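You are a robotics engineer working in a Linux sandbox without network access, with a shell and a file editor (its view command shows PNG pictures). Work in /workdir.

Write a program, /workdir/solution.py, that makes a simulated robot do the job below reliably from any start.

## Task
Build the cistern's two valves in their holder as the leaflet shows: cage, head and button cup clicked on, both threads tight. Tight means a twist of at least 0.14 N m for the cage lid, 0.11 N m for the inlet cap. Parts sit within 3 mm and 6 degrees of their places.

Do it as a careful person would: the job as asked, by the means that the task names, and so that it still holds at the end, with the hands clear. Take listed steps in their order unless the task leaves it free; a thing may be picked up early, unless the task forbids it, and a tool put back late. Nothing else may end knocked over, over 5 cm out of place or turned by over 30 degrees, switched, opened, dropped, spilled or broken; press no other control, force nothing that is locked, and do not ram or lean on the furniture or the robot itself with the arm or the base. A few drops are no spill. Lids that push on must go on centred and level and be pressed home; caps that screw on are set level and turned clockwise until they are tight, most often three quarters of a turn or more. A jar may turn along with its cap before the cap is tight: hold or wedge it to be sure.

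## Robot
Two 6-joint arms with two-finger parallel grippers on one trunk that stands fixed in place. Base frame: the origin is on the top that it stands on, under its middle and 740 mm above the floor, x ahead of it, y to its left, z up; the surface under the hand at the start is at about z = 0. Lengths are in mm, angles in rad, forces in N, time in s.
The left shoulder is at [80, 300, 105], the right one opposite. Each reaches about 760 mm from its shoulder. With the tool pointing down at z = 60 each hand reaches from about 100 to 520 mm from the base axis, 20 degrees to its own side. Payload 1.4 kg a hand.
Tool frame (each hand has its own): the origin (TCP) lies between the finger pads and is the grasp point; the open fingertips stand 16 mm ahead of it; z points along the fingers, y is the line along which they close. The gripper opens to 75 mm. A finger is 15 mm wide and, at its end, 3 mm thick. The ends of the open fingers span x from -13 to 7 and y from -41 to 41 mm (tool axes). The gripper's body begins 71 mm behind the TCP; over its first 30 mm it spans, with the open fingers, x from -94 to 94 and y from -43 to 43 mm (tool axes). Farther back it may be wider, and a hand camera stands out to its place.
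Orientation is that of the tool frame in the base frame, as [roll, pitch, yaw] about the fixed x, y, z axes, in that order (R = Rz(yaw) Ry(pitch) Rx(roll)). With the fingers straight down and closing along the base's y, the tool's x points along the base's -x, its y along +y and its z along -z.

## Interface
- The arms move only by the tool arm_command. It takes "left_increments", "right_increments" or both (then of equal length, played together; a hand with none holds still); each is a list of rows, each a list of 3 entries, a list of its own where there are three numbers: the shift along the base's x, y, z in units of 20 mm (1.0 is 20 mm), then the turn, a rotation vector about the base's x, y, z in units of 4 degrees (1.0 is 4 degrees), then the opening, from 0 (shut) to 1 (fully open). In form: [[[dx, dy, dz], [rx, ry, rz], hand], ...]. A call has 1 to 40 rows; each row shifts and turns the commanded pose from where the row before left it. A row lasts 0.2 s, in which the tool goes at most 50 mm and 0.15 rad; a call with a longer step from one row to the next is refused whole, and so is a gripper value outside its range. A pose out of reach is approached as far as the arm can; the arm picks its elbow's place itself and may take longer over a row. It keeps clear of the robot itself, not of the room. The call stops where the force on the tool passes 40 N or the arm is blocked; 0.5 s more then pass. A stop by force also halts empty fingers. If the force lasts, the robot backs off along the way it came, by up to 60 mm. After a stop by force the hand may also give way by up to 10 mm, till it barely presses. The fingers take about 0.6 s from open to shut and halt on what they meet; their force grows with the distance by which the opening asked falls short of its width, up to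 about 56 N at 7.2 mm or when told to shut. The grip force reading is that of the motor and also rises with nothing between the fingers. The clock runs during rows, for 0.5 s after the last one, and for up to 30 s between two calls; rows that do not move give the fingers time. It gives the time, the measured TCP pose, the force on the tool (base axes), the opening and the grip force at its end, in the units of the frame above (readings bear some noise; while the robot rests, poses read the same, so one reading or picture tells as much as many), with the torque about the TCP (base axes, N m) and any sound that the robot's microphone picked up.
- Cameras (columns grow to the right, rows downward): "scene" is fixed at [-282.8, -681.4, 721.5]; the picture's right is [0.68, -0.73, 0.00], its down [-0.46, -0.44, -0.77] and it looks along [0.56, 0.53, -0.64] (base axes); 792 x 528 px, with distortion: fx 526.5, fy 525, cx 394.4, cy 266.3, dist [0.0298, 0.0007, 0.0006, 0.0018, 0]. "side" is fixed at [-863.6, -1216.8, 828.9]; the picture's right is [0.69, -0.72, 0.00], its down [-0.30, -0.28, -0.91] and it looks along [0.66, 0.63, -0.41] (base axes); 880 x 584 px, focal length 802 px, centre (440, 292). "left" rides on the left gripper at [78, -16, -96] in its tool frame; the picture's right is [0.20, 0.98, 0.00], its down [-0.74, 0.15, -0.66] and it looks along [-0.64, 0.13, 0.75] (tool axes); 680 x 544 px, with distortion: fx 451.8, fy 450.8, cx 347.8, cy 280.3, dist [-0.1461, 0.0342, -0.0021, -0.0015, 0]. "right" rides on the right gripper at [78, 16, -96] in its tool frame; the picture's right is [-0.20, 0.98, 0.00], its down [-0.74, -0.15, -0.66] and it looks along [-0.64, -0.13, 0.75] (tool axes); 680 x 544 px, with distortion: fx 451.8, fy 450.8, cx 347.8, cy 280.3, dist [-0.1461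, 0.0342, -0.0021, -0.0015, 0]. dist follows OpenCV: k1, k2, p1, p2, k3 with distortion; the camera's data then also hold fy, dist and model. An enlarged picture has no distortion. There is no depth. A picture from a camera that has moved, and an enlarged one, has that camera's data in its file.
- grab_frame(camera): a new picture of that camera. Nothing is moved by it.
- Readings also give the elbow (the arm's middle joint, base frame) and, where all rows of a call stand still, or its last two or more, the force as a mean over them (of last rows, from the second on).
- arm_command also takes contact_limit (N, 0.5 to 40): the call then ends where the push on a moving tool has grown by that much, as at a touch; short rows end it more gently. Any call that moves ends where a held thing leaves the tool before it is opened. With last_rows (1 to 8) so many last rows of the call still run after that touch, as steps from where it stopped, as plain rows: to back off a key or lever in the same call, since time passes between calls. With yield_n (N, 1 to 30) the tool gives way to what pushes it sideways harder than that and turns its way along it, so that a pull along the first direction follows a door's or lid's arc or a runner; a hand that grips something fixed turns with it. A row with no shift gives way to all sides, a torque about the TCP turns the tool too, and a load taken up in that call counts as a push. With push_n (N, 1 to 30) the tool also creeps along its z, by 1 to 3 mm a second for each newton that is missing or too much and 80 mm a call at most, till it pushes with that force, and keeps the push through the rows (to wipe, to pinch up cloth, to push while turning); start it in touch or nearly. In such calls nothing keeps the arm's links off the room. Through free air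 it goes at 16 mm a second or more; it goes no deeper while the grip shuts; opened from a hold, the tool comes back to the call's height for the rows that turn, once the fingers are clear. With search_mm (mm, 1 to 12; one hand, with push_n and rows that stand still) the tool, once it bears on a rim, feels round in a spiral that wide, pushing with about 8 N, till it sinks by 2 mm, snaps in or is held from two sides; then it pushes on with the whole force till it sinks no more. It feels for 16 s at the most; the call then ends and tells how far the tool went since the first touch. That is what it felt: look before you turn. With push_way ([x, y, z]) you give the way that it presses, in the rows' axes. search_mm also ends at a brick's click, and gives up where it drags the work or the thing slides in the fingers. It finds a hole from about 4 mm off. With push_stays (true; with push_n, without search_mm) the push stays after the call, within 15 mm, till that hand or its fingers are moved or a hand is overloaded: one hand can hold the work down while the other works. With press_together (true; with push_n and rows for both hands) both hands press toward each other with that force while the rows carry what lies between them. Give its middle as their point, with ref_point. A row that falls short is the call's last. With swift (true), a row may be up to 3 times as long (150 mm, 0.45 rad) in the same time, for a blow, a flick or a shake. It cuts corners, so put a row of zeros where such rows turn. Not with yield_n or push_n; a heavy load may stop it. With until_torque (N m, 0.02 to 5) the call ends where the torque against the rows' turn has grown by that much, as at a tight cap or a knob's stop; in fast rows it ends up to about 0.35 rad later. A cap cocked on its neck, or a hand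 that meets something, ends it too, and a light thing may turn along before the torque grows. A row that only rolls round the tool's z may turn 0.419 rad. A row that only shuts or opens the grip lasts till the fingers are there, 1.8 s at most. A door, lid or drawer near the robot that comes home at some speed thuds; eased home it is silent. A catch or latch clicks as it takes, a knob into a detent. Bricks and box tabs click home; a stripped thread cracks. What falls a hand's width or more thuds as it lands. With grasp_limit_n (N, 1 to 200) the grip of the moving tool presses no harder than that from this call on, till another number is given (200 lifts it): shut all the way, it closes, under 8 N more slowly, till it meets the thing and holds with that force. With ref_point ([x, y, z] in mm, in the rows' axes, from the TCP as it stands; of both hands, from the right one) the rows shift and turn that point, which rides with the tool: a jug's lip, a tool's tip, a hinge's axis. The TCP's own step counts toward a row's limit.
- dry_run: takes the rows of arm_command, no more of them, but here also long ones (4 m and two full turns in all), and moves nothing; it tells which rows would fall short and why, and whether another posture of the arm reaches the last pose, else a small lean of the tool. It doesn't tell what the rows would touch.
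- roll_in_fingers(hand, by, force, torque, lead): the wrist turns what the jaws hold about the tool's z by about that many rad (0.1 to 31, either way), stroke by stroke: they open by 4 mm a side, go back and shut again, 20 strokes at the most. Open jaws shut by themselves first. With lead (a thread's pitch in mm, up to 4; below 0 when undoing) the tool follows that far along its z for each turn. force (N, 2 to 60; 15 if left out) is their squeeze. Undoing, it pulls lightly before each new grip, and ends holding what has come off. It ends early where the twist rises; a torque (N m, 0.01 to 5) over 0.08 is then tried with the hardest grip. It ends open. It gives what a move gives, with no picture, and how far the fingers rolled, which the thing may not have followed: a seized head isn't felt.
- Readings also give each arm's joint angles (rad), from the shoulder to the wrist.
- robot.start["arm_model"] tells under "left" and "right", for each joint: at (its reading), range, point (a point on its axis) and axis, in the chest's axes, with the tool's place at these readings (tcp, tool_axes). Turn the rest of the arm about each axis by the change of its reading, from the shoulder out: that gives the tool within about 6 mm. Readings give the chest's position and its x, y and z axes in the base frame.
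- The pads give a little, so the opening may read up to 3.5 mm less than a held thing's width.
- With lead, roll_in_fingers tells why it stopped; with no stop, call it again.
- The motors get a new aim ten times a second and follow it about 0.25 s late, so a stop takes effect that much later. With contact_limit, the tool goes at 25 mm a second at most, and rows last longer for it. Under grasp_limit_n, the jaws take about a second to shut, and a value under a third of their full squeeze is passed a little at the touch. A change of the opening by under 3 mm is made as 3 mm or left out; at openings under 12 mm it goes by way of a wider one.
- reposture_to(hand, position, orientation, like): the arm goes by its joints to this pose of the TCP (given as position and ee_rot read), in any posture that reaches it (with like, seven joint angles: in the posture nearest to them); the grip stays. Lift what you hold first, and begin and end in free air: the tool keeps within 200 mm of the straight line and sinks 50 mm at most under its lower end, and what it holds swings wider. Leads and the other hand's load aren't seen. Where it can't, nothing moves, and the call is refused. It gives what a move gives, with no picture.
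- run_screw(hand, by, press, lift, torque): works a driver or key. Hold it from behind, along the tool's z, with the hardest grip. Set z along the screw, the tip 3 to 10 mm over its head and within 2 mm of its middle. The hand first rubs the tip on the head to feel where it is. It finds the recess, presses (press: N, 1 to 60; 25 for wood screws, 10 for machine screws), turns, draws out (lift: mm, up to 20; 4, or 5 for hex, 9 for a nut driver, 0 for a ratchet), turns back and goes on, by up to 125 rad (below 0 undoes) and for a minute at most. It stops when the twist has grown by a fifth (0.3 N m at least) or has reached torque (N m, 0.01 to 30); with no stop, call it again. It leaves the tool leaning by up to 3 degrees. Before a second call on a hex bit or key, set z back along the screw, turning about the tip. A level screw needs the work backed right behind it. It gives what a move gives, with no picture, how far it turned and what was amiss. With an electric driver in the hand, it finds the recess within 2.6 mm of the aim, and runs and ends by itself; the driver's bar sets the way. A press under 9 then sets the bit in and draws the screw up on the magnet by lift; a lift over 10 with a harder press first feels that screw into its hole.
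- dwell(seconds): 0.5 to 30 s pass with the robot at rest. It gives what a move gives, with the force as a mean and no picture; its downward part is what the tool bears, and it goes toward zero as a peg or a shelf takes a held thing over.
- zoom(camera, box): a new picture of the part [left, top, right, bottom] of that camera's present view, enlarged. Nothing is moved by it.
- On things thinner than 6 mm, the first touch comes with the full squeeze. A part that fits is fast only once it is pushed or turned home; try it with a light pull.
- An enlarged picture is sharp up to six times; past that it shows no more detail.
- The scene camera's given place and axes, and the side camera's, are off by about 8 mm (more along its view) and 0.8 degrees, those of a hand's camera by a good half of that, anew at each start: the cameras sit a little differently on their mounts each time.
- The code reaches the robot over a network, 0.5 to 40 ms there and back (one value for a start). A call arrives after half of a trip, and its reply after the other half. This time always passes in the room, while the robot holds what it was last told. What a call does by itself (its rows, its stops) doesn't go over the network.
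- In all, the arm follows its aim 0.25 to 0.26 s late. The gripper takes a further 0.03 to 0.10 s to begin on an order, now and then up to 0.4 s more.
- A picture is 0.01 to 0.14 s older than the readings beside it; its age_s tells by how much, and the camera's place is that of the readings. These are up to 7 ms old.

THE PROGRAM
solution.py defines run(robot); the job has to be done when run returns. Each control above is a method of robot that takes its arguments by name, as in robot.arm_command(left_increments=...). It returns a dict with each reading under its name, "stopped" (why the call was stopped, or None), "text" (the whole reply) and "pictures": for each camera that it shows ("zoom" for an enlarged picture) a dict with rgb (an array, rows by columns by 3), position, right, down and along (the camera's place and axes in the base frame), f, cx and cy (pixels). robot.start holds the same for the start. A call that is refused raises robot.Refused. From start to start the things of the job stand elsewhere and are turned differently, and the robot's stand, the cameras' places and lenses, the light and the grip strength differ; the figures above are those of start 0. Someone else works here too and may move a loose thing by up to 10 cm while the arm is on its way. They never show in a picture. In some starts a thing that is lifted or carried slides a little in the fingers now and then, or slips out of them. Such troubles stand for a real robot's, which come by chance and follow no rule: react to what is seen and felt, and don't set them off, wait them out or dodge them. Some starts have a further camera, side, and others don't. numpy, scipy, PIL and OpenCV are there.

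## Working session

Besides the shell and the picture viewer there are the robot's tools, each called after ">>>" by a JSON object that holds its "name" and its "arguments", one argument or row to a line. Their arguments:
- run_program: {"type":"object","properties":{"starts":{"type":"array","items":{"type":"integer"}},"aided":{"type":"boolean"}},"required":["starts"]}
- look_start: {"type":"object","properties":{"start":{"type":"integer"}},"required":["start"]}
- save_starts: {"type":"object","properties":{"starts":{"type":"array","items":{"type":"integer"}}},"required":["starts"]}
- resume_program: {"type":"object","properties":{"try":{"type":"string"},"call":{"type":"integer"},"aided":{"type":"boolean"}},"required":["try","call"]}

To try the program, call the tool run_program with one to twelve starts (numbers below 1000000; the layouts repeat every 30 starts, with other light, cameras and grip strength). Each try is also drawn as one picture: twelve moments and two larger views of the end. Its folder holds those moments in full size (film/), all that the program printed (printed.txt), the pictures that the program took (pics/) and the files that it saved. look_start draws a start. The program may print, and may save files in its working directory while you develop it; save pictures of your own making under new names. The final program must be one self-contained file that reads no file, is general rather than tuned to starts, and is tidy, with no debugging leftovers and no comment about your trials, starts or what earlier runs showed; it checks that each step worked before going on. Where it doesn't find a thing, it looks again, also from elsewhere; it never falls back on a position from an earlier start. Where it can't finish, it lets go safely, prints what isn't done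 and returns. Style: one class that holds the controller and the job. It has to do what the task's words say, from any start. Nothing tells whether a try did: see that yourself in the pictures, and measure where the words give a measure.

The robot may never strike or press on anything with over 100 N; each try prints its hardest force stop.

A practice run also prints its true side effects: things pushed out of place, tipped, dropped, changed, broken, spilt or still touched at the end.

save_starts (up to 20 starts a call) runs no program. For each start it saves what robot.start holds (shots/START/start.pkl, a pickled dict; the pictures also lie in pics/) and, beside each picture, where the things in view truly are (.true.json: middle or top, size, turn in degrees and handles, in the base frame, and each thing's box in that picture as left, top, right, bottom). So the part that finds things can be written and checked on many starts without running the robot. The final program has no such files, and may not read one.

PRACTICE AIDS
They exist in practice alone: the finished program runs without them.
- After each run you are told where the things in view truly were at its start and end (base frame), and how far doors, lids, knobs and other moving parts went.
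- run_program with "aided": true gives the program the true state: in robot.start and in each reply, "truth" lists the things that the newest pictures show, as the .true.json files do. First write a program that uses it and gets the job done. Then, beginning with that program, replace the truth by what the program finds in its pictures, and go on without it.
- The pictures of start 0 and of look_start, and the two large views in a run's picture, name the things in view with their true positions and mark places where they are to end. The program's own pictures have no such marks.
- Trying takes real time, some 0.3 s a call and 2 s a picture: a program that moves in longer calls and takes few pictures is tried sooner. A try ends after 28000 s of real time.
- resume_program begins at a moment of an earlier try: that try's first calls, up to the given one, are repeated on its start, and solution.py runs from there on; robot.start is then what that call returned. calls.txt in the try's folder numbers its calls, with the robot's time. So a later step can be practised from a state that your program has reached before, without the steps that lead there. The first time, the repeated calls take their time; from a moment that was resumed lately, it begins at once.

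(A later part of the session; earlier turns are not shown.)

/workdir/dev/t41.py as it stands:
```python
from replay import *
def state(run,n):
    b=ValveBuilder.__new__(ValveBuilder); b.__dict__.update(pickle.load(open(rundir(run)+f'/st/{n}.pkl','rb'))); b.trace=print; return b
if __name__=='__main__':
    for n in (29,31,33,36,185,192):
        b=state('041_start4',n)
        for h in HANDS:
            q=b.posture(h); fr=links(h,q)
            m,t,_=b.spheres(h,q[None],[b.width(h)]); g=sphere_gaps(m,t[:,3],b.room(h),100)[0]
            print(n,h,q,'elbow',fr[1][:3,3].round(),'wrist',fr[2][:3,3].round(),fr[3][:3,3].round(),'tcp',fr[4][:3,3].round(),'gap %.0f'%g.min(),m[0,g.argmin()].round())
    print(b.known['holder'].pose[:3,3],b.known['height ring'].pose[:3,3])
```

```bash
cd /workdir; cat src/6_plan.py
```

```text
    # ------------------------------------------------------------ choosing holds

    def place_of(self, name):
        """Where the part belongs, by what it goes on."""
        step = STEPS[name]
        return self.known[step.on].pose @ shift(0, step.y, step.seat)

    def is_on(self, name, pose):
        """Is a part at that pose already on its rod or neck, so that it can only go on from there? The soft seal may
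        be cocked there, and sticks as soon as it meets the rod."""
        step, off = STEPS[name], inverse(self.place_of(name)) @ pose
        aside, upright, depth = (8, .85, 0) if step.joint == 'tight' else (5, .992, 4)
        return (step.joint not in ('laid', 'peg') and norm(off[:2, 3]) < aside and off[2, 2] > upright
                and off[2, 3] < step.entry - step.seat - depth)

    def strain(self, hand, tools, opening, room, wanted=True, force=0):
        """How awkward each of the wanted tool poses is: infinite where it is out of reach or touches something."""
        q = true_joints(hand, tools, self.errors[hand])
        margin = joint_margin(q)
        if force:
            margin = np.minimum(margin, joint_margin(q + bend(hand, q, (0, 0, -force))) + .05)
        cost, ok = np.full(margin.shape, np.inf), (margin > .06) & wanted
        if ok.any():
            gap = self.gap(hand, q[ok], np.broadcast_to(opening, ok.shape)[ok], room, weighted=True)
            cost[ok] = np.where(gap > .6, 4 * np.exp(-abs(gap) / 1.2) + 4 * np.exp(-margin[ok] / .15), np.inf)
            if force:
                cost[ok] += (np.maximum(stretch(hand, q[ok], force) - 110, 0) / 25) ** 2
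            for shunned in self.shunned[hand]:
                cost[ok] += 5 * np.exp(-(travel_distance(q[ok], shunned) / 120) ** 2)
        return cost

    def taking(self, hand, name, pose):
        """The cost of each hold on the part at that pose, and the opening to come with."""
        kinds, room = grasps(name), pack(self.scenery(name) + solids_of(name, pose))
        tools = pose @ kinds.tools
        wide, narrow = (np.minimum(kinds.width + extra, FULL_OPENING) for extra in (24, 13))
        level = (abs(tools[..., 2, 1]) < .55) | (kinds.width < THIN)
        first = self.strain(hand, tools, wide, room, level)
        second = self.strain(hand, tools, narrow, room, level & (first > 1.2)) + .8
        return np.minimum(first, second) + 4 * tools[..., 2, 1] ** 2, np.where(first < second, wide, narrow)

    def placing(self, hand, name, rest, tools, width):
        """The cost of each hold for setting the part on its place or down at a rest, and how far above that the
        fingers must let go of it."""
        step, place = STEPS[name], self.place_of(name) if rest is None else rest
        rise, joint = (step.entry - step.seat, step.joint) if rest is None else (10, 'laid')
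        room, tools = pack(self.scenery(name) + solids_of(name, place)), place @ tools
        opening = np.minimum(width + RELEASE, FULL_OPENING)
        level = (abs(tools[..., 2, 1]) < .55) | (width < THIN)
        above = self.strain(hand, shift(0, 0, rise + ABOVE) @ tools, opening, room, level)
        cost, drops = np.full(above.shape, np.inf), np.zeros(above.shape)
        for drop in {'laid': (0, 2.5), 'slid': (0, 3, *range(10, int(rise) - 25, 10))}.get(joint, (0,)):
            extra = .4 * (drop > 0) + drop / 40
            this = extra + self.strain(hand, shift(0, 0, drop) @ tools, opening, room,
                                       np.isfinite(above) & (cost > extra + .5), 25 * (joint in ('tight', 'click')))
            drops[this < cost], cost = drop, np.minimum(cost, this)
        if joint == 'thread':
            cost += 2 - clockwise_room(np.isfinite(cost)) / 4
        return cost + above + 4 * tools[..., 2, 1] ** 2, drops

    def way_out(self, hand, tool, opening, room):
        """The cost of the best straight way between a tool pose and a clear one nearby, and that pose."""
        back, up = -tool[:3, 2], np.array([0, 0, 1])
        ways = unit(np.array([back, back + up, up, back * (1, 1, .2)]))
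        tools = shift(ways[:, None] * np.array([5, 11, 19, 29, 41, 55, 75, 100, 130])[:, None]) @ tool
        cost = np.maximum.accumulate(self.strain(hand, tools, opening, room), 1)[:, 5:].ravel()
        ends = tools[:, 5:].reshape(-1, 4, 4)
        gap = self.gap(hand, true_joints(hand, ends, self.errors[hand]), np.full(len(ends), opening), room)
        cost += np.maximum(14 - gap, 0) / 2.5 + np.add.outer((0, .1, .3, .3), (0, .7, 1.4, 2.1)).ravel()
        return cost.min(), ends[cost.argmin()] if np.isfinite(cost.min()) else ends[0]

    def free_rests(self, name, pose):
        """Poses at clear spots of the table where a part taken at that pose can be put down to be taken anew: between
        the arms or, if it lies far out, nearer to the arm and pointing the same way."""
        spots = np.mgrid[130:640:20, -600:601:20, 0:1].reshape(3, -1).T.astype(float)
        spots, room, balls = spots[self.on_table(spots)], pack(self.scenery(name)), part_spheres(name)[::3]
        base = min(ARM_BASE.values(), key=lambda base: norm(pose[:3, 3] - base))
        far = norm(pose[:3, 3] - base) > 620
        wanted = .3 * np.array(base[:2]) + .7 * pose[:2, 3] if far else (330, 0)
        states = [np.eye(4)] * (name != 'inlet riser') + [rests(name)['lying']] * int(pose[2, 2] < .7)
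        if name in TOPPLE and pose[2, 2] < -.9:
            states.append(resting(name, TOPPLE[name]))
        found = []
        for state in states:
            tilted = state[2, 2] < 1
            poses = (shift(spots)[:, None] @ turn('z', SPINS[::3] if tilted else [0]) @ state).reshape(-1, 4, 4)
            middles = apply(poses, balls[:, :3])
            middles[..., 2] = np.maximum(middles[..., 2], 12)
            gap = sphere_gaps(middles, balls[:, 3], room, 70, table=False).min(1)
            cost = np.where(gap > 22, (70 - gap) / 15, np.inf) + norm(poses[:, :2, 3] - wanted) / 150
            cost += 4 * far * norm(poses[:, :3, 2] - pose[:3, 2]) + self.rng.uniform(0, self.boldness, len(cost))
            for _ in range(14 if tilted else 8):
                if np.isfinite(cost.min()):
                    found.append(poses[cost.argmin()])
                    cost += 2 * np.exp(-(norm(poses[:, :3, 3] - found[-1][:3, 3]) / 110) ** 2)
                    cost += 2 * tilted * (norm(poses[:, :3, 2] - found[-1][:3, 2]) < .3)
        return found

    def plan(self, name):
        """The hand and hold to take a part with, and the rest to take it to if no hold serves both where it is and
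        where it belongs."""
        kinds, pose = grasps(name), self.known[name].pose
        on = self.is_on(name, pose)
        if on:
            self.known[name].pose = self.known[name].prior = pose = unspun(pose, self.place_of(name))
        first, openings = map(np.array, zip(*(self.taking(hand, name, pose) for hand in HANDS)))
        first += kinds.cost[:, None] + self.rng.uniform(0, .01 + self.boldness, first.shape)
        last = np.array([self.placing(hand, name, None, kinds.tools, kinds.width)[0] for hand in HANDS])
        if name in PEGS:            # its spin is not known exactly, so the next ones should serve too
            last = np.clip(np.maximum(np.roll(last, 1, -1), np.roll(last, -1, -1)), last, last + 3)
        turns = np.min([np.roll(last, k, -1) for k in range(0, 1 if on else len(SPINS), 6 if name in PEGS else 1)], 0)
        costs, stops = [first + turns], [None]
        if costs[0].min() > 5 and not on:
            stops += self.free_rests(name, pose)
            there = [np.array([self.taking(hand, name, rest)[0].min(1) for hand in HANDS]) for rest in stops[1:]]
            onward = [(cost + kinds.cost + last.min(2)).min() for cost in there]
            for cost, direct in zip(there, onward):
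                further = min((cost + kinds.cost + other).min() + beyond for other, beyond in zip(there, onward))
                costs.append(first + cost[..., None] + min(direct, further + 4, 30) + 2.5)
        costs, best = np.array(costs), None
        room, lifted = pack(self.scenery()), pack(self.scenery(name))
        for index in np.argsort(costs, axis=None)[:120]:
            stop, side, kind, spin = index = np.unravel_index(index, costs.shape)
            if not np.isfinite(costs[index]) or best and costs[index] > best.cost - .3:
                break
            hand, hold, opening = HANDS[side], kinds.tools[kind, spin], openings[side, kind, spin]
            cost, standoff = self.way_out(hand, pose @ hold, opening, room)
            cost += self.strain(hand, shift(0, 0, [12, 25, LIFT]) @ pose @ hold, kinds.width[kind, 0], lifted).max()
            if costs[index] + cost / 2 < (best.cost if best else np.inf):
                if self.too_near_itself(hand, np.array([standoff, pose @ hold]), opening):
                    self.shunned[hand].append(true_joints(hand, pose @ hold, self.errors[hand]))
                    continue
                best = SimpleNamespace(cost=costs[index] + cost / 2, hand=hand, hold=hold, opening=opening,
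                                       width=kinds.width[kind, 0], standoff=standoff, rest=stops[stop])
        if not best:
            self.forget(name, mistrust=True)
            raise Setback('no hand can take it')
        return best

    def plan_release(self, rest):
        """The held part's pose when it is let go, with its best spin, and the tool's way out from there."""
        held, name = self.held, self.held.name
        place = self.place_of(name) if rest is None else rest
        spins = SPINS[::6] if name in PEGS and rest is None else SPINS
        if rest is not None and rest[2, 2] < .7:
            spins = spins + np.arctan2(held.grip[1, 0], held.grip[1, 1])
        tools = turn('z', spins) @ inverse(held.grip)
        costs, drops = self.placing(held.hand, name, rest, tools, np.array(held.width))
        costs += travel_distance(true_joints(held.hand, place @ tools, self.errors[held.hand]), self.posture(held.hand)) / 1500
        room, opening, best = pack(self.scenery() + solids_of(name, place)), min(held.width + RELEASE, FULL_OPENING), None
        for i in np.argsort(costs)[:min(6, np.isfinite(costs).sum())]:
            cost, _ = self.way_out(held.hand, shift(0, 0, drops[i]) @ place @ tools[i], opening, room)
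            if costs[i] + cost / 2 < (best[0] if best else np.inf):
                best = costs[i] + cost / 2, place @ turn('z', spins[i]), drops[i]
        if not best:
            raise Setback('it cannot be set down with this hold')
        return best[1:]
```

```bash
cd /workdir; cat src/7_act.py
```

```text
    # ------------------------------------------------------------ handling

    def pick(self, name, plan):
        hand, thing = plan.hand, self.known[name]
        planned, step = thing.pose, STEPS[name]
        place = self.place_of(name) @ shift(0, 0, step.entry - step.seat) if plan.rest is None else plan.rest
        outward = np.arctan2(*(place[:2, 3] - ARM_BASE[hand][:2])[::-1])
        later = shift(place[:3, 3] + (0, 0, 30)) @ leaning(outward, .7)
        self.make_way(hand, [later, plan.standoff, planned @ plan.hold], place[:3, 3])
        self.travel(hand, true_joints(hand, plan.standoff, self.errors[hand]), plan.opening)
        for within in (2.5, 1.):
            fit = self.observe(hand).fits.get(name)
            if self.known.get(name) is not thing or norm(change(planned, thing.pose)[3:]) > 12:
                raise Setback('it is no longer where it was')
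            if within > 2 and fit and quality(fit) < TRACKED:
                self.forget(name, mistrust=True)
                raise Setback('it does not look as expected')
            self.glide(hand, unspun(thing.pose, planned) @ plan.hold)
            if self.settle(hand, unspun(thing.pose, planned) @ plan.hold, within) > within + 2.5:
                self.shunned[hand].append(self.posture(hand))
                raise Setback('the hand does not get there')
        self.set_opening(hand, 0, grasp_limit_n=step.force)
        self.trace('gripped', self.width(hand), plan.width, self.reading[hand + '_grip_force'])
        if not self.grips(hand, name, plan.width):
            self.let_go(hand, plan.opening)
            self.forget(name)
            raise Setback('the fingers missed it')
        grip = inverse(self.tool(hand)) @ self.known.pop(name).pose
        middle = apply(grip, (0, 0, apply(inverse(grip), pad_point(name))[2]))
        centred = middle * (1, 0, 1) + inverse(plan.hold)[:3, 3] * (0, 1, 0)
        level = twist([*np.cross(grip[:3, 2], unit(grip[:3, 2] * (1, 0, 1))), 0, 0, 0])
        self.held = SimpleNamespace(name=name, hand=hand, width=plan.width, origin=thing.pose, drag=0,
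                                    grip=shift(centred) @ level @ shift(-middle) @ grip)
        self.astray.discard(name)
        if not self.is_on(name, thing.pose):
            self.lift(LIFT)

    def grips(self, hand, name, width):
        return max(width - (8 if name in SOFT else 4), 1.2) < self.width(hand) < width + 3

    def lift(self, height):
        """Raises the held part by that height, or right off its place if it is on it, and measures it."""
        hand, step = self.held.hand, STEPS[self.held.name]
        x, y, z = (inverse(self.place_of(self.held.name)) @ self.held_pose())[:3, 3]
        if np.hypot(x, y) < 15:
            height = step.entry - step.seat + ABOVE - z
        if height > 0:
            self.glide(hand, shift(0, 0, height) @ self.tool(hand))
        self.measure_held()

    def let_go(self, hand, opening):
        """Opens the fingers and draws the hand back."""
        self.set_opening(hand, opening)
        self.held = None
        self.glide(hand, self.way_out(hand, self.tool(hand), opening, self.room(hand))[1])

    def height_on(self, place):
        """How high the held part is above a place."""
        return (inverse(place) @ self.held_pose())[2, 3]

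    def carry_to(self, pose, within=None, pace=.4):
        """Moves the held part in a straight line, and settles it there if a tolerance is given."""
        hand, tool = self.held.hand, pose @ inverse(self.held.grip)
        self.glide(hand, tool, pace)
        if within:
            self.settle(hand, tool, within, self.held.grip[:3, 3])

    def bear_on(self, place, force, moves=np.eye(4)[None], pace=.3):
        """Presses the held part down on its place, as high as it now stands, while it makes those moves."""
        poses = place @ shift(0, 0, self.height_on(place)) @ moves
        return self.press(self.held.hand, poses @ inverse(self.held.grip), force, self.held.grip[:3, 3], pace)

    def put_down(self, rest):
        name, hand = self.held.name, self.held.hand
        place, drop = self.plan_release(rest)
        tools = shift(0, 0, [drop, 10 + ABOVE]) @ place @ inverse(self.held.grip)
        self.make_way(hand, tools, place[:3, 3])
        self.travel(hand, true_joints(hand, tools[-1], self.errors[hand]))
        self.measure_held()
        self.carry_to(shift(0, 0, 6 + drop) @ place, 1.5)
        self.carry_to(shift(0, 0, drop - 2) @ place, pace=.15)
        self.known[name] = self.add_thing(name, place, LYING if place[2, 2] < .99 else ON_PEG if name in PEGS else STANDING)
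        self.let_go(hand, min(self.held.width + RELEASE + 6, FULL_OPENING))
        fit = self.observe(hand).fits.get(name)
        if place[2, 2] < .99 and name in self.known and fit and quality(fit) < TRACKED:      # it has toppled or rolled
            self.astray.add(name)
            self.forget(name)
            self.observe(hand)

    def loosen_stack(self, name):
        """The parts under this one have some play and may have moved; they are measured afresh."""
        for below in self.built:
            thing = self.known[below]
            if norm(thing.pose[:2, 3] - self.place_of(name)[:2, 3]) < 60:
                self.known[below] = self.add_thing(below, thing.pose, SETTLED)

    def bring_over(self, rim, rise):
        """Brings the held part high over its place, in view of the other hand. Gives its spin on the place, and the
        height at which it is to be let go."""
        name, hand = self.held.name, self.held.hand
        for _ in range(3):
            (place, drop), grip = self.plan_release(None), self.held.grip
            spin = inverse(self.place_of(name)) @ place
            tools = shift(0, 0, [rim + 3, drop, rise + ABOVE]) @ place @ inverse(grip)
            self.make_way(hand, tools, apply(place, (0, 0, rim + 3)), shape(name).radius, name in PEGS)
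            self.travel(hand, true_joints(hand, tools[-1], self.errors[hand]))
            self.loosen_stack(name)
            self.measure_held(apply(place, (0, 0, rise + ABOVE - 5)))
            if norm(change(grip, self.held.grip)[:3]) < .12:
                break
        return spin, drop

    def line_up(self, spin, height):
        """Brings the held part over its place until the pictures show it there; gives the place."""
        name = self.held.name
        for _ in range(3):
            self.carry_to(self.place_of(name) @ spin @ shift(0, 0, height), .9)
            part = self.measure_held(apply(self.place_of(name), (0, 0, height + 5))).pose
            off = change(np.eye(4), inverse(self.place_of(name) @ spin) @ part)
            if norm(off[3:5]) < 1.1 and norm(off[:3]) < .025:
                break
        return self.place_of(name) @ spin

    def lower(self, place, rim, goal, near, force=0):
        """Lowers the held part past the rim of its place to the goal, or until it stops near that, with as much force
        as it needs. Where it catches on the rim, it is raised a little and tried slightly aside."""
        held, joint = self.held, STEPS[self.held.name].joint
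        aside, tries, stalled, way, moved = place, 0, force > 0, self.rng.uniform(0, 7), 15
        wiggle = np.array([0, .06, 0, -.06, 0] if joint == 'peg' else [0])
        while (height := self.height_on(place)) > goal + .7:
            at_rim = height > rim - 6
            stride = 0 if stalled else min(5 if abs(height - rim) < 6 else min(15, 3 + 1.3 * moved), height - goal + 2)
            if stalled:
                self.bear_on(aside, force, turn('z', wiggle * (1 + tries / 3) if at_rim else [0]))
            elif force:
                self.bear_on(aside, force, shift(0, 0, [-stride / 2, -stride]))
            else:
                self.carry_to(aside @ shift(0, 0, height - stride), pace=.15)
            x, y, z = (inverse(place) @ self.held_pose())[:3, 3]
            self.trace('  lower', force, np.array([x, y, z]), self.width(held.hand))
            moved = height - z
            stalled, short = moved < 1.5, stride - moved
            if np.hypot(x, y) > 6 + force / 4 + max(short, 0) / 2:
                return False
            if not stalled:
                force = 0 if at_rim else min(max(force + short / 2, 0), 28) * (force > 0)
                held.drag = force
            elif z < goal + near and (force or not at_rim):
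                break
            elif force < (8 if at_rim else 28 if joint in ('tight', 'slid') else 12):
                force += 4
            elif tries == 4 or not at_rim:
                return False
            else:
                aside = place @ shift(apply(turn('z', way + 2.4 * tries), (.5 + .3 * tries, 0, 0)))
                self.bear_on(place, 0)
                self.carry_to(aside @ shift(0, 0, rim + 3), 1)
                tries, force, stalled = tries + 1, 0, False
        return True

    def press_home(self, place):
        """Presses the held part ever harder: till it clicks if it is to, else well beyond the force it slides with."""
        name, drag = self.held.name, self.held.drag
        for force in np.arange(drag + 4.5, 36 if STEPS[name].joint == 'click' else min(drag + 10, 33), 4):
            if name in self.fastened or not self.bear_on(place, force):
                break
            self.trace('  press', force, self.height_on(place), np.array(self.reading[self.held.hand + '_ft_force']))
        self.bear_on(place, 2)

    def push_down(self, place):
        """Pushes the seal down its rod. It jams where it is squeezed, so it is started with the grip eased and then
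        pushed on by the open fingertips on its flange."""
        held, rise = self.held, STEPS[self.held.name].entry - STEPS[self.held.name].seat
        self.set_opening(held.hand, held.width - 1.5, grasp_limit_n=200)
        if self.height_on(place) > rise - 2:
            self.carry_to(place @ shift(0, 0, rise - 3), pace=.15)
        for force in (2, 5, 8, 10, 12, 14, 16, 18, 20):
            x, y, z = (inverse(place) @ self.held_pose())[:3, 3]
            self.trace('  start', force, np.array([x, y, z]), self.width(held.hand))
            if z < rise - 20:
                break
            if np.hypot(x, y) > 3.5 + force / 3:
                return False
            self.bear_on(place, force, shift(0, 0, [-1.5]))
        self.bear_on(place, 2)
        self.set_opening(held.hand, held.width + 4)
        corners = apply(inverse(held.grip), [(x, 0, FINGER[0, 0]) for x in FINGER[0, 1:3]])
        held.grip = held.grip @ shift(np.average(corners, 0, np.exp(-corners[:, 2])) - (0, 0, FLANGE))
        return self.lower(place, np.inf, 0, 3.5, 6)

    def set_on(self):
        """Brings the held part to its place and lowers it there. Gives the place and the height to let go at."""
        name, step = self.held.name, STEPS[self.held.name]
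        rise = step.entry - step.seat
        rim = PEG_LENGTH if step.joint == 'peg' else rise
        near = {'click': 7, 'thread': 14}.get(step.joint, 2 if name in GASKETS else 3.5)
        if self.is_on(name, self.held_pose()):
            place = unspun(self.place_of(name), self.held_pose())
            _, (drop,) = self.placing(self.held.hand, name, None, (inverse(self.place_of(name)) @ place @ inverse(self.held.grip))[None], self.held.width)
            if step.joint != 'tight':
                self.lower(place, rim, drop, near)
            return place, drop
        for _ in range(2):
            spin, drop = self.bring_over(rim, rise)
            place = self.line_up(spin, rise + 4)
            if rim < rise:
                place = self.line_up(spin, rim + 4)
            if step.joint == 'tight' or self.lower(place, rim, drop, near):
                return place, drop
            self.bear_on(place, 0)
            self.carry_to(place @ shift(0, 0, rise + ABOVE))
            self.watching[other_hand(self.held.hand)], self.boldness = None, self.boldness + 1
        raise Setback('it does not go on')

    def insert(self):
        joint = STEPS[self.held.name].joint
        place, drop = self.set_on()
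        if joint == 'thread':
            self.screw_on()
            return self.release()
        if joint == 'tight' and self.push_down(place) or joint in ('peg', 'click') or joint == 'slid' and self.held.drag and not drop:
            self.press_home(place)
        if not drop or self.held.drag:
            self.bear_on(place, 0)
        self.trace('down', self.height_on(place), drop)
        self.release()

    def release(self):
        """Lets go of the held part on its place and checks it there."""
        name, hand = self.held.name, self.held.hand
        self.loosen_stack(name)
        place = unspun(self.place_of(name), self.held_pose())
        self.last_seen[name] = SimpleNamespace(name=name, pose=place @ shift(0, 0, max(self.height_on(place), 0)))
        self.let_go(hand, min(self.held.width + RELEASE, FULL_OPENING))
        if not self.check(name):
            raise Setback('it does not show on its place')

    def twist_on(self):
        """The torque with which the held part resists a clockwise turn, along with the joints' friction."""
        hand = self.held.hand
        lever = (self.tool(hand) - self.held_pose())[:3, 3] / 1000
        return (self.reading[hand + '_moment'] + np.cross(lever, self.reading[hand + '_ft_force']))[2]

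    def regrip(self, tools):
        """Lets go of the cap, swings the fingers round it through those poses and takes it again."""
        held, hand = self.held, self.held.hand
        place = unspun(self.place_of(held.name), self.held_pose())
        self.bear_on(place, 0)
        raised = shift(0, 0, max(self.height_on(place), 0))
        self.set_opening(hand, held.width + RELEASE)
        self.press(hand, raised @ tools, 0, (0, 0, 0), 1)
        self.settle(hand, raised @ tools[-1], 1.6)
        self.set_opening(hand, 0, grasp_limit_n=STEPS[held.name].force)
        held.grip = inverse(self.tool(hand)) @ unspun(place @ raised, self.held_pose())
        if not self.grips(hand, held.name, held.width):
            raise Setback('the fingers missed it')

    def turn_cap(self, way, most):
        """Turns the held cap in strokes by at most that angle, clockwise if the way is -1. Tells whether it got tight:
        whether the twist has risen over that of the free run by much more than is asked, or by well more for long."""
        name, hand = self.held.name, self.held.hand
        place, spins = unspun(self.place_of(name), self.held_pose()), turn('z', way * np.arange(-20, 21) * .1)
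        tools = place @ spins @ inverse(self.held.grip)
        room = pack(self.scenery() + solids_of(name, place))
        free = np.isfinite(self.strain(hand, shift(0, 0, 2) @ tools, self.held.width + RELEASE, room))
        last = 20 + min(np.cumprod(free[21:]).sum(), 16)
        first = max(20 - np.cumprod(free[19::-1]).sum(), last - 22)
        if last - first < 4:
            raise Setback('there is no room to turn it')
        self.make_way(hand, tools[[20, *range(first, last, 4), last]], place[:3, 3])
        now, twists, rise, tight = 20, self.twists.setdefault(name, []), np.zeros(1), False
        while most > 0 and not tight:
            if last - now < 2:
                self.regrip(tools[first:now][::-1])
                now = first
            stride, force = (2, 1) if rise[-1] > .05 else (4, 3 * (way < 0))
            stride = min(stride, last - now)
            self.bear_on(place, force, spins[now + 1:now + stride + 1], 1)
            now, most = now + stride, most - stride * .1
            if way < 0:
                twists.append(self.twist_on())
                rise = np.array(twists) - (np.median(twists[:25]) if len(twists) > 8 else FREE_TWIST)
                tight = any(rise[-n:].sum() > n * times * TIGHT[name] for n, times in ((2, 1.7), (4, 1.3), (14, 1.05)))
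        if abs(now - 20) > 1:
            self.regrip(tools[np.linspace(now, 20, abs(now - 20) + 1, dtype=int)[1:]])
        return tight

    def screw_on(self):
        """Screws the held cap tight. If it jams on the way it is cocked, and is screwed off again."""
        name = self.held.name
        self.checkpoint('thread ' + name)
        tight = self.turn_cap(-1, 25)
        self.trace('twists', name, len(self.twists[name]), np.median(self.twists[name][:25]), np.round(self.twists[name][-15:], 2).tolist())
        self.bear_on(unspun(self.place_of(name), self.held_pose()), 0)
        self.loosen_stack(name)
        self.measure_held(apply(self.place_of(name), shape(name).middle))
        if self.height_on(self.place_of(name)) > 3.2:
            self.turn_cap(1, 7)
            del self.twists[name]
            self.lift(0)
            raise Setback('the thread does not take')
        if tight:
            self.fastened.add(name)

    def fit_askew(self, views, name, place):
        """For each view, the best fit of a part that may sit high, aside or tilted on its place."""
        step, model = STEPS[name], shape(name)
        x, y, z = np.mgrid[-12:12.1:3, -12:12.1:3, 0:step.entry - step.seat + 9:3].reshape(3, -1)
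        tilts = twist(np.vstack([circle(tilt, 0) * (1, 1, 0, 0, 0, 0) for tilt in (.1, .35, .65)]))
        poses = ((place @ shift(model.middle) @ shift(x, y, z))[:, None] @ tilts @ shift(-model.middle)).reshape(-1, 4, 4)
        score = sum(rank_poses(view, name, poses, matching(view, name)) for view in views)
        return [max(filter(None, (self.fit_afresh(view, name, pose, 4, True) for pose in poses[np.argsort(-score)[:24:4]])),
                    key=quality, default=None) for view in views]

    def check(self, name):
        """Tells whether the part shows on its place or rod. It counts as built in only if it is right down and fast."""
        step, model = STEPS[name], shape(name)
        place = unspun(self.place_of(name), self.last_seen[name].pose)
        spot = apply(place, model.middle + (0, 0, (self.last_seen[name].pose - place)[2, 3] / 2))
        views = [self.watch(hand, spot if self.watching[hand] else None) for hand in HANDS]
        heights = np.arange(3.5, step.entry - step.seat + 3, 3.5)
        fits = [best_fit(lambda start: fit_shape(view, name, start, shift(apply(start, model.middle)), BUILT_IN,
                                                 self.obstacles()), view, place, (2.5,), heights) for view in views]
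        self.trace('check', *[fit and quality(fit) for fit in fits])
        needed, sigma = TRACKED, BUILT_IN
        if not any(fit and quality(fit) >= needed for fit in fits):
            needed, sigma, fits = FOUND, LOOSE, self.fit_askew(views, name, place)
            self.trace('askew', *[fit and quality(fit) for fit in fits])
        best = max(filter(None, fits), key=lambda fit: quality(fit) * (.5 + fit.share), default=None)
        for view, fit in zip(views, fits):
            view.fits[name] = fit
        if not best or quality(best) < needed:
            return False
        self.known[name] = thing = self.add_thing(name, best.pose, sigma)
        del self.last_seen[name]
        for view, fit in zip(views, fits):
            if fit and quality(fit) >= TRACKED and norm(change(fit.pose, best.pose)[3:]) < 4:
                self.add_sighting(view, thing, fit)
        self.adjust(views[0])
        self.play[views[1].shot.hand] = views[1].shot.play
        off = change(np.eye(4), unspun(inverse(self.place_of(name)) @ thing.pose, np.eye(4)))
        self.trace('  off', off)
        if off[5] + model.radius * norm(off[:2]) > (2.6 if name in GASKETS else 3) or norm(off[3:5]) > 2.8:
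            raise Setback('it is not right down')
        if step.joint in ('click', 'thread') and name not in self.fastened:
            raise Setback('it is not fast')
        self.built.append(name)
        return True

    def expect_on_place(self, name):
        self.last_seen[name] = SimpleNamespace(name=name, pose=self.place_of(name))

    def find(self, name):
        """Looks for a part all over the table. If it was let go on its place, that is first checked from two new
        sides; if it is not there, it has fallen and may lie any way up."""
        seen = self.last_seen.get(name)
        if seen and STEPS[name].on in self.known and norm((seen.pose - self.place_of(name))[:2, 3]) < 20:
            spot = apply(seen.pose, shape(name).middle)
            self.boldness, self.watching = self.boldness + 1, dict.fromkeys(HANDS)
            for hand in HANDS:
                self.make_way(other_hand(hand), [self.tool(other_hand(hand))], spot)
            if self.check(name):
                return
            self.astray.add(name)
            self.suspect(spot, 150, 4)
        self.survey([name, 'holder'], 14)
        if name not in self.known:
            if name in self.astray and STEPS[name].on in self.known:
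                self.expect_on_place(name)
            self.astray.add(name)
            self.decoys.clear()
            raise Setback('it is nowhere to be seen')

    # ------------------------------------------------------------ the job

    def leave_start(self):
        for hand in HANDS:
            self.observe(hand)
            x, y, z = self.read_pose(hand)[:3, 3]
            q = joints(hand, shift([x - 10, x - 40], y, [z + 35, z + 125]) @ leaning(0, [.2, .6]))
            self.send(hand, np.clip(q, JOINT_MIN + .06, JOINT_MAX - .06))

    def still_holds(self):
        """Checks that the held part is still between the fingers; if not, it is to be looked for under them."""
        held = self.held
        self.call('dwell', seconds=1)
        if not self.grips(held.hand, held.name, held.width):
            self.astray.add(held.name)
            self.suspect(self.held_pose()[:3, 3], 150, 4)
            self.suspect(held.origin[:3, 3], 100, 2)
            if norm((self.held_pose() - self.place_of(held.name))[:2, 3]) < 30:
                self.expect_on_place(held.name)
            self.held = None
        return self.held is not None

    def back_off(self):
        """Draws empty hands away from what they are close to."""
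        for hand in HANDS:
            room, opening = self.room(hand), self.width(hand)
            if not self.load(hand) and self.gap(hand, self.posture(hand)[None], [opening], room)[0] < 12:
                cost, clear = self.way_out(hand, self.tool(hand), opening, room)
                self.glide(hand, clear if np.isfinite(cost) else shift(0, 0, 12) @ self.tool(hand))

    def set_aside(self):
        """Puts the held part down wherever its hold allows."""
        origin = self.held.origin
        for rest in self.free_rests(self.held.name, origin) + [origin]:
            try:
                self.plan_release(rest)
            except Setback:
                continue
            return self.put_down(rest)
        raise Setback('there is no place to put it down')

    def build_in(self, name):
        setbacks = self.boldness = 0
        for _ in range(16):
            if name in self.built:
                return
            try:
                if setbacks:
                    self.back_off()
                if self.held and self.is_on(name, self.held_pose()):
                    self.release()
                elif self.held and self.still_holds():
                    self.lift(15)
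                    if setbacks % 2:
                        self.insert()
                    else:
                        self.set_aside()
                elif name not in self.known or 'holder' not in self.known:
                    self.find(name)
                else:
                    plan = self.plan(name)
                    self.trace('plan', name, plan)
                    self.pick(name, plan)
                    if plan.rest is None:
                        self.insert()
                    else:
                        self.put_down(plan.rest)
            except Setback as setback:
                self.trace('SETBACK', name, setback)
                setbacks, self.boldness = setbacks + 1, self.boldness + .3
                if setbacks > MAXSET:
                    break
        raise Setback(f'the {name} could not be built in')

    def withdraw(self):
        """Takes both hands up and back from the work."""
        self.back_off()
        for hand in HANDS:
            pool = self.viewpoints[hand]
            home = np.add(ARM_BASE[hand], (200, 0, 350))
            self.take_post(hand, pool.q, norm(pool.cameras[:, :3, 3] - home) + travel_distance(pool.q, self.posture(hand)) / 5)

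    def empty_hand(self):
        """Lets go of a part that could not be built in, where it cannot fall."""
        held = self.held
        if held and not self.is_on(held.name, self.held_pose()):
            with suppress(Setback):
                return self.set_aside()
            self.send(held.hand, self.posture_for(held.hand, shift(0, 0, [-20, -40, -60]) @ self.tool(held.hand)), contact_limit=6)

    def build(self):
        with suppress(Setback):
            self.leave_start()
        with suppress(Setback):
            self.survey(self.missing(), 36)
        self.report(); self.checkpoint('survey')
        self.go_on()

    def go_on(self):
        try:
            for name in STEPS:
                if name not in self.built: self.build_in(name); self.checkpoint(name)
        except Setback as setback:
            print(f'Stopped: {setback}. Not done:', ', '.join(name for name in STEPS if name not in self.built))
            self.trace('NOT DONE', setback)
            with suppress(Setback):
                self.empty_hand()
        with suppress(Setback):
            if self.held:
                self.let_go(self.held.hand, min(self.held.width + RELEASE, FULL_OPENING))
        with suppress(Setback):
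            self.withdraw()
```

```bash
cd /workdir; cat src/4_core.py; cat dev/t52.py; cat dev/t50.py
```

```text
class Setback(Exception):
    """Something went otherwise than planned; the step can be tried again."""


class Stop(Setback):
    """A move ended early."""


class ValveBuilder:
    """The controller and the job."""

    def __init__(self, robot):
        self.robot, self.reading = robot, dict(robot.start)
        self.rng = np.random.default_rng(0)
        self.aim = {hand: self.posture(hand) for hand in HANDS}         # the joint angles last asked for
        self.lead = {hand: np.zeros(6) for hand in HANDS}               # by how much they must pass those wanted
        self.opening = {hand: FULL_OPENING for hand in HANDS}
        self.errors = {hand: np.zeros(len(ARM_ERRORS)) for hand in HANDS}
        self.play = {hand: np.zeros(6) for hand in HANDS}
        self.tables = {hand: [np.array(TABLE_HUE)] for hand in HANDS}   # the table's hue in each picture
        self.watching = {hand: None for hand in HANDS}                  # the shot of a hand that watches the holder
        self.shunned = {hand: [] for hand in HANDS}                     # postures near which a move has ended early
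        self.held, self.boldness = None, 0                              # chance is mixed into choices after setbacks
        self.shots, self.things, self.sightings, self.glimpses = [], [], [], []
        self.known, self.last_seen, self.leaflet = {}, {}, None
        self.built, self.fastened = [], set()                           # parts on their places; those clicked or tight
        self.twists = {}                                                # what was felt while each cap was turned
        self.unseen, self.hints, self.decoys = np.ones(len(CELLS)), [], []          # where to search, and where not
        self.astray = set()                                             # parts that may lie any way up
        self.stated_mount, self.mount, self.viewpoints = {}, {}, {}
        for hand in HANDS:
            view = make_view(robot.start['pictures'][hand], self.tables[hand][0])
            self.tables[hand] = [view.table]
            self.stated_mount[hand] = inverse(view.pose) @ self.read_pose(hand)
            self.mount[hand], _ = fit_fingers(view, self.stated_mount[hand], self.width(hand))
            self.viewpoints[hand] = self.viewpoints_among(hand, self.rng.uniform(JOINT_MIN, JOINT_MAX, (120000, 6)))

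    # ------------------------------------------------------------ moving

    def call(self, control, **arguments):
        try:
            reply = getattr(self.robot, control)(**arguments)
        except self.robot.Refused as refusal:
            raise Setback(str(refusal)) from refusal
        self.reading.update(reply)
        if self.held and any(sound in reply['text'].partition('heard:')[2] for sound in ('snap', 'click')):
            self.fastened.add(self.held.name)
        return reply

    def read_pose(self, hand):
        return twist([*Rotation.from_euler('xyz', self.reading[hand + '_ee_rot']).as_rotvec(),
                      *self.reading[hand + '_position']])

    def posture(self, hand):
        return joints(hand, self.read_pose(hand))

    def width(self, hand):
        return self.reading[hand + '_width']

    def load(self, hand):
        return self.held if self.held and self.held.hand == hand else None

    def tool(self, hand):
        """Where the tool truly is."""
        return changed(true_pose(hand, self.posture(hand), self.errors[hand]), self.play[hand])

    def held_pose(self):
        return self.tool(self.held.hand) @ self.held.grip

    def posture_for(self, hand, pose):
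        q = true_joints(hand, changed(pose, -self.play[hand]), self.errors[hand])
        if joint_margin(q).min() < .01:
            raise Setback('the place is out of reach')
        return q

    def send(self, hand, aims, pace=1., openings=None, hard=False, **options):
        """Takes the joints' aims through the given ones, in rows that are short enough. A hard press is built up in
        short calls, since a long one would count as blocked."""
        rows, batch, self.watching[hand] = [], 3 if hard else 40, None
        for aim, opening in zip(aims, [self.opening[hand]] * len(aims) if openings is None else openings):
            poses = forward(hand, np.linspace(self.aim[hand], aim, 11))
            steps = change(poses[:-1], poses[1:])
            count = int(10 * max(norm(steps[:, 3:]).max() / 36, norm(steps[:, :3]).max() / .13) / pace) + 1
            widths = opening + np.fix(np.linspace(self.opening[hand] - opening, 0, count + 1)[1:] / 10) * 10
            rows += increments(forward(hand, np.linspace(self.aim[hand], aim, count + 1)), widths)
            self.aim[hand], self.opening[hand] = aim, opening
        for i in range(0, len(rows), batch):
            reply = self.call('arm_command', **{hand + '_increments': rows[i:i + batch]}, **options)
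            if reply['stopped'] or 'out of reach' in reply['text']:
                self.aim[hand], self.lead[hand] = self.posture(hand), np.zeros(6)
                self.shunned[hand] += [] if hard else [self.posture(hand)]
                with suppress(Setback):
                    self.call('reposture_to', hand=hand, position=reply[hand + '_position'],
                              orientation=reply[hand + '_ee_rot'], like=reply[hand + '_joint angles'])
                raise Stop(reply['stopped'] or 'the arm cannot get there')

    def too_near_itself(self, hand, tools, opening):
        """Would the robot refuse those tool poses, with some room to spare, as too near its own body?"""
        base = min(ARM_BASE.values(), key=lambda base: norm(tools[-1][:3, 3] - base))
        inward = (base - tools[-1][:3, 3]) * (1, 1, 0)
        if norm(inward) > 260 and tools[-1][0, 3] > 220:
            return False
        q = true_joints(hand, shift(3 * unit(inward)) @ tools, self.errors[hand])
        poses = forward(hand, np.r_[np.linspace(self.aim[hand], q[0], 9), q[1:]])
        text = self.call('dry_run', **{hand + '_increments': increments(poses, opening)})['text']
        short = re.search(r"(\d+) \(row \d+: the arm would meet the robot's body", text)
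        return bool(short) and int(short[1]) >= 8

    def glide(self, hand, pose, pace=.4):
        """Moves the tool in a straight line."""
        start = self.tool(hand)
        way = change(start, pose)
        count = int(max(norm(way[3:]) / 34, norm(way[:3]) / .12) / pace) + 1
        postures = self.posture_for(hand, changed(start, way * np.linspace(0, 1, count + 1)[1:, None]))
        self.send(hand, postures + self.lead[hand] + FRICTION * np.tanh((postures - self.posture(hand)) / .004))

    def settle(self, hand, pose, within=1., point=(0, 0, 0)):
        """Corrects the aim until the tool, judged at that point of it, rests close enough to the pose. Gives how
        far off it remains."""
        goal = self.posture_for(hand, pose)
        for _ in range(5):
            off, short = change(self.tool(hand) @ shift(point), pose @ shift(point)), goal - self.posture(hand)
            if norm(off[3:] * (1, 1, .7)) < within and norm(off[:3]) < .015:
                break
            self.lead[hand] = np.clip(self.lead[hand] + .45 * short, -.035, .035)
            self.send(hand, [goal + self.lead[hand] + FRICTION * np.tanh(short / .004)])
        return norm(change(self.tool(hand) @ shift(point), pose @ shift(point))[3:])

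    def press(self, hand, poses, force, point, pace=.3):
        """Takes the tool through the poses, its soft joints bent so that the point of it presses down. Tells whether
        the arm could give that force."""
        q = self.posture_for(hand, poses)
        hard = stretch(hand, q[-1], force) > 95
        try:
            self.send(hand, q + self.lead[hand] + bend(hand, q, (0, 0, -force), point), .45 if hard else pace, hard=hard)
        except Stop:
            if not hard:
                raise
            return False
        return True

    def set_opening(self, hand, opening, **options):
        self.opening[hand] = opening
        self.send(hand, [self.aim[hand]] * 2, **options)

    def spheres(self, hand, q, opening, load=None):
        """The middles of the spheres that cover an arm and its load, the table of them, and the arm's frames."""
        frames, own = true_links(hand, q, self.errors[hand]), hand_spheres(hand)
        if load:
            part = part_spheres(load.name)
            own = np.r_[own, np.c_[apply(load.grip, part[:, :3]), part[:, 3:]]]
        middles = [apply(frames[-1], own[:, :3] + np.multiply.outer(opening, own[:, 5:] * (0, 1, 0)))]
        middles += [apply(frame, arm[:, :3]) for frame, arm in zip(frames, ARM_SPHERES)]
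        return np.concatenate(middles, -2), np.vstack([own, *ARM_SPHERES]), frames

    def gap(self, hand, q, opening, room, load=None, weighted=False):
        """The room that the arm has in each posture; if weighted, relative to what each of its parts needs."""
        middles, table, (shoulder, _, _, wrist, _) = self.spheres(hand, q, opening, load)
        gaps = sphere_gaps(middles, table[:, 3], room)
        own = slice(len(table) - sum(map(len, ARM_SPHERES)))
        near = apply(inverse(shoulder), middles[:, own])
        near[..., 2] -= np.clip(near[..., 2], 0, UPPER_ARM)
        gaps[:, own] = np.minimum(gaps[:, own], norm(near) - table[own, 3] - 45)
        column = middles[:, own] - ARM_BASE[hand]
        column[..., 2] -= np.clip(column[..., 2], 0, 120)
        gaps[:, own] = np.minimum(gaps[:, own], norm(column) - table[own, 3] - 78)
        ahead = ((wrist[:, :2, 3] - ARM_BASE[hand][:2]) * np.c_[np.cos(q[:, 0]), np.sin(q[:, 0])]).sum(1)
        return np.minimum((gaps / table[:, 4] if weighted else gaps).min(1), ahead - 40)

    def arm_solids(self, hand, q):
        shoulder, elbow, pitch, _, tool = true_links(hand, q, self.errors[hand])
        return [solid(shoulder, 0, 0, 0, 345, 66), solid(elbow @ shift(-28, 0, 0), 28, 0, -70, 315, 68),
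                solid(pitch @ shift(-25, 0, 0), 25, 0, 0, 135, 66), solid(tool, 80, 40, -180, -45, 30),
                solid(tool @ shift(-25, 0, 0), 30, 45, -45, 25, 15)]

    def scenery(self, skip=None):
        """Everything that a hand must keep off, as solids, but for the other arm."""
        things = [*self.known.values(), *self.last_seen.values()]
        solids = STAND + [s for thing in things if thing.name != skip for s in solids_of(thing.name, thing.pose)]
        if 'holder' not in self.known:
            return solids + [solid(shift(670, 0, 0), 200, 1200, 0, 900)]
        holder = self.known['holder'].pose
        solids += [solid(holder @ shift(600, 0, 0), 200, 1500, 0, 900), solid(holder @ shift(0, 900, 0), 900, 200, 0, 320)]
        if self.leaflet:
            front = holder @ self.leaflet.place @ turn('y', LEAFLET_LEAN)
            return solids + [solid(front @ shift(70, 0, 0), 74, LEAFLET_WIDTH / 2 + 10, -80, LEAFLET_HEIGHT + 10)]
        return solids + [solid(holder @ shift(100, 0, 0) @ turn('y', LEAFLET_LEAN) @ shift(100, 0, 0), 100, 320, -80, 320)]

    def room(self, hand, extra=()):
        other = other_hand(hand)
        carried = solids_of(self.held.name, self.held_pose()) if self.load(other) else []
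        return pack(self.scenery() + self.arm_solids(other, self.posture(other)) + carried + list(extra))

    def travel(self, hand, goal, opening=None, extra=()):
        """Moves the arm to a posture on a path that keeps off everything known."""
        room, load = self.room(hand, extra), self.load(hand)
        start = np.r_[self.posture(hand), self.width(hand)]
        goal = np.r_[goal, start[6] if opening is None else opening]

        def gap(q):
            return self.gap(hand, q[:, :6], q[:, 6], room, load)

        if gap(goal[None])[0] < 0:
            raise Setback('the place to go to is taken')
        path = find_path(gap, start, goal, 20, self.rng) or find_path(gap, start, goal, 10, self.rng)
        if not path:
            raise Setback('there is no free path')
        path = np.repeat(path[1:], 2, 0)
        self.play[hand], self.lead[hand] = np.zeros(6), self.lead[hand] / 2
        self.send(hand, path[:, :6] + self.lead[hand], .8 if load else 1, None if opening is None else path[:, 6])

from t41 import *
name='valve cage'
b=load('048_start6','inlet_head'); pose=b.known[name].pose; k=grasps(name); w=k.width[:,0]<5
print(pose[:3,3],k.width[w,0])
c,o=b.taking('left',name,pose); print(np.isfinite(c).sum(),np.sort(c.ravel())[:5])
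room=pack(b.scenery(name)+solids_of(name,pose)); T=pose@k.tools[w]; q=true_joints('left',T,b.errors['left']); ok=joint_margin(q)>.06
m,t,_=b.spheres('left',q[ok],np.full(ok.sum(),28.)); g=sphere_gaps(m,t[:,3],room)/t[:,4]
for i in np.argsort(-g.min(1))[:6]: j=g[i].argmin(); print(g[i].min(),j,t[j],apply(inverse(pose),m[i,j]),m[i,j],T[ok][i][:3,2])
for r in b.free_rests(name,pose)[8:]:
    cc=b.taking('left',name,r)[0]; print(r[:2,3],r[:2,2],cc[w].min(),cc[~w].min())
print('---')
room, lifted = pack(b.scenery()), pack(b.scenery(name))
for kind,spin in zip(*np.nonzero(np.isfinite(c))):
    hold=k.tools[kind,spin]; print(kind,spin,o[kind,spin],b.way_out('left',pose@hold,o[kind,spin],room)[0],b.strain('left',shift(0,0,[12,25,45])@pose@hold,3.9,lifted))
    print([round(float(b.taking('left',name,r)[0][kind].min()),1) for r in b.free_rests(name,pose)[8:]])
    T=shift(-hold[:3,2]@pose[:3,:3].T*np.array([5,11,19,29,41,55])[:,None])@pose@hold; q=true_joints('left',T,b.errors['left'])
    m,t,_=b.spheres('left',q,np.full(len(q),28.)); g=sphere_gaps(m,t[:,3],room)/t[:,4]
    for i in range(len(q)): j=g[i].argmin(); print('  ',g[i].min(),j,m[i,j],q[i])
from t41 import *
exec(open('harness.py').read().split('class Dev')[0])
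b=load('048_start6','inlet_head'); b.too_near_itself=lambda *a:False
t=time.time(); print(fmt(b.plan('valve cage')),time.time()-t)
b=load('048_start21','inlet_head'); b.too_near_itself=lambda *a:False
import copy
for name in ['flush seal','lift tube','inlet head','valve cage','inlet diaphragm','inlet cap','cage lid','button cup','inlet float','small gasket']:
  i=list(STEPS).index(name); b=load('048_start21',list(STEPS)[i-1].replace(' ','_')); b.too_near_itself=lambda *a:False; b.boldness=0
  for st,rest in rests(name).items():
    if st=='upright': continue
    res=[]
    for a in (0,1.6,3.2,4.5):
        th=b.known[name]=b.add_thing(name,shift(300,-20 if name not in('flush seal','lift tube') else -400,0)@turn('z',a)@rest,LOOSE)
        try: t=time.time(); res.append(fmt(b.plan(name)).replace('array','').replace(' ',''))
        except Setback as e: res.append('NO')
        if st=='upside down': break
    print(name,st,*res,'%.1fs'%(time.time()-t))
```

```bash
cd /workdir/dev; export OMP_NUM_THREADS=1; grep -n "way_out\|standoff" ../src/*.py | cut -c1-160; sed -n '/^def grasps/,$p' ../src/3_more.py; python t52.py
```

```text
../src/6_plan.py:61:    def way_out(self, hand, tool, opening, room):
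../src/6_plan.py:127:            cost, standoff = self.way_out(hand, pose @ hold, opening, room)
../src/6_plan.py:130:                if self.too_near_itself(hand, np.array([standoff, pose @ hold]), opening):
../src/6_plan.py:134:                                       width=kinds.width[kind, 0], standoff=standoff, rest=stops[stop])
../src/6_plan.py:152:            cost, _ = self.way_out(held.hand, shift(0, 0, drops[i]) @ place @ tools[i], opening, room)
../src/7_act.py:10:        self.make_way(hand, [later, plan.standoff, planned @ plan.hold], place[:3, 3])
../src/7_act.py:11:        self.travel(hand, true_joints(hand, plan.standoff, self.errors[hand]), plan.opening)
../src/7_act.py:56:        self.glide(hand, self.way_out(hand, self.tool(hand), opening, self.room(hand))[1])
../src/7_act.py:402:                cost, clear = self.way_out(hand, self.tool(hand), opening, room)
def grasps(name):
    """The kinds of hold on a part: the tool's poses in its frame for all spins about its axis, the width between the
    fingers and a cost. The cage can also be pinched by the wall at its foot, which reaches farther."""
    tilts = [*range(-150, 1, 15), *range(15, 66, 10), *range(75, 151, 15)]
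    holds = [(height, tilt, name in GASKETS, .3 * rank) for rank, height in enumerate(STEPS[name].holds) for tilt in tilts]
    holds += [(4, tilt, True, 0) for tilt in (-165, -150, 150, 165, 180) if name == 'valve cage']
    kinds = []
    for height, tilt, by_wall, cost in holds:
        (radius, thickness), tilt = wall_at(name, height), np.radians(tilt)
        for aside in (-radius, radius) if by_wall else (0,):
            tools = turn('z', SPINS) @ shift(0, aside, height) @ leaning(0, tilt) @ shift(-pad_point(name))
            width = thickness if by_wall else 2 * radius + thickness
            kinds.append((tools, [width], cost + .6 * (abs(tilt) - .25) ** 2 + .8 * (tilt < 0)))
    return SimpleNamespace(**dict(zip(('tools', 'width', 'cost'), map(np.array, zip(*kinds)))))


[782.14 279.53  28.23] [3.9 3.9 3.9 3.9 3.9 3.9 3.9 3.9 3.9 3.9]
2 [5.05 5.65  inf  inf  inf]
1.265069580078125 110 [ 0.  0. 74. 42.  5.  0.] [ -36.68   36.04 -167.81] [652.42 391.86  65.1 ] [ 0.88 -0.48  0.  ]
0.9249401092529297 95 [ 80. -16. -99.  20.   3.   0.] [  4.59 -92.05 -99.01] [651.02 246.78  22.77] [ 0.88 -0.48  0.  ]
-0.19379552205403647 79 [-80.  30. -79.  20.   3.   0.] [  3.96  77.99 -79.  ] [750.64 386.    24.89] [ 0.88 -0.48  0.  ]
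-0.7352383931477865 79 [-80.  30. -79.  20.   3.   0.] [  10.57   24.14 -106.88] [700.25 352.36  17.79] [ 0.99  0.01 -0.12]
-0.7474352518717448 95 [ 80. -16. -99.  20.   3.   0.] [ -10.04   52.55 -116.71] [705.26 381.83  38.64] [ 0.97 -0.24  0.  ]
-0.7513298034667969 110 [ 0.  0. 74. 42.  5.  0.] [ -26.1   -47.53 -166.94] [612.87 318.34  53.8 ] [1.   0.02 0.  ]
[447.57 402.43] [ 0.71 -0.71] 6.947912419192512 0.03529581239402044
[570. 540.] [1. 0.] 4.694747199846603 0.08069936628900448
[227.57 262.43] [ 0.71 -0.71] inf 0.033631117680186354
[310. 480.] [1. 0.] inf 0.016239616069785745
[510. 400.] [-0. -1.] inf 0.3215305684164272
[467.57 257.57] [0.71 0.71] inf 0.03614042078512608
[427.57 642.43] [ 0.71 -0.71] 6.491179697457807 0.3557301844082843
[332.43 202.43] [-0.71 -0.71] inf 0.08767976928438456
[630. 660.] [-0. -1.] inf inf
[150. 120.] [1. 0.] inf 0.04438103927489151
[610. 460.] [0. 1.] inf 0.41692618605747356
[147.57 457.57] [0.71 0.71] inf 0.031191444298127955
[247.57 642.43] [ 0.71 -0.71] inf 0.18609265815520035
[532.43 297.57] [-0.71  0.71] inf 0.024510102387937112
---
77 19 27.9 inf [0.76 0.49 0.44]
[6.9, 4.7, inf, inf, inf, inf, inf, inf, inf, inf, inf, inf, inf, inf]
   1.2942314147949219 79 [745.38 386.84  45.2 ] [ 0.16  1.44  0.68 -0.51  0.65 -1.25]
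   0.258755366007487 79 [740.12 389.74  45.19] [ 0.17  1.4   0.75 -0.55  0.66 -1.25]
   -0.48892466227213544 79 [733.12 393.6   45.18] [ 0.17  1.36  0.84 -0.6   0.67 -1.25]
   -0.5631599426269531 79 [724.36 398.43  45.18] [ 0.18  1.32  0.93 -0.65  0.68 -1.25]
   -1.1112778981526692 83 [703.15 384.81  39.02] [ 0.2   1.27  1.03 -0.7   0.69 -1.25]
   -2.8244148890177407 91 [669.96 353.6   26.99] [ 0.21  1.23  1.13 -0.75  0.71 -1.25]
77 20 27.9 inf [0.39 0.23 0.22]
[6.9, 4.7, inf, inf, inf, inf, inf, inf, inf, inf, inf, inf, inf, inf]
   0.9237359364827474 95 [646.64 249.19  22.77] [ 0.14  1.37  0.79 -0.56  0.64 -0.99]
   0.9222914377848307 95 [641.38 252.09  22.77] [ 0.15  1.34  0.85 -0.59  0.64 -0.99]
   0.9203656514485677 95 [634.38 255.95  22.76] [ 0.16  1.31  0.93 -0.63  0.65 -0.99]
   0.9179579416910807 95 [625.62 260.78  22.75] [ 0.17  1.27  1.01 -0.67  0.66 -0.99]
   0.095123291015625 91 [682.18 346.77  29.81] [ 0.18  1.22  1.1  -0.72  0.67 -0.99]
   -1.909459114074707 91 [669.92 353.54  29.8 ] [ 0.2   1.18  1.2  -0.77  0.69 -0.99]
```

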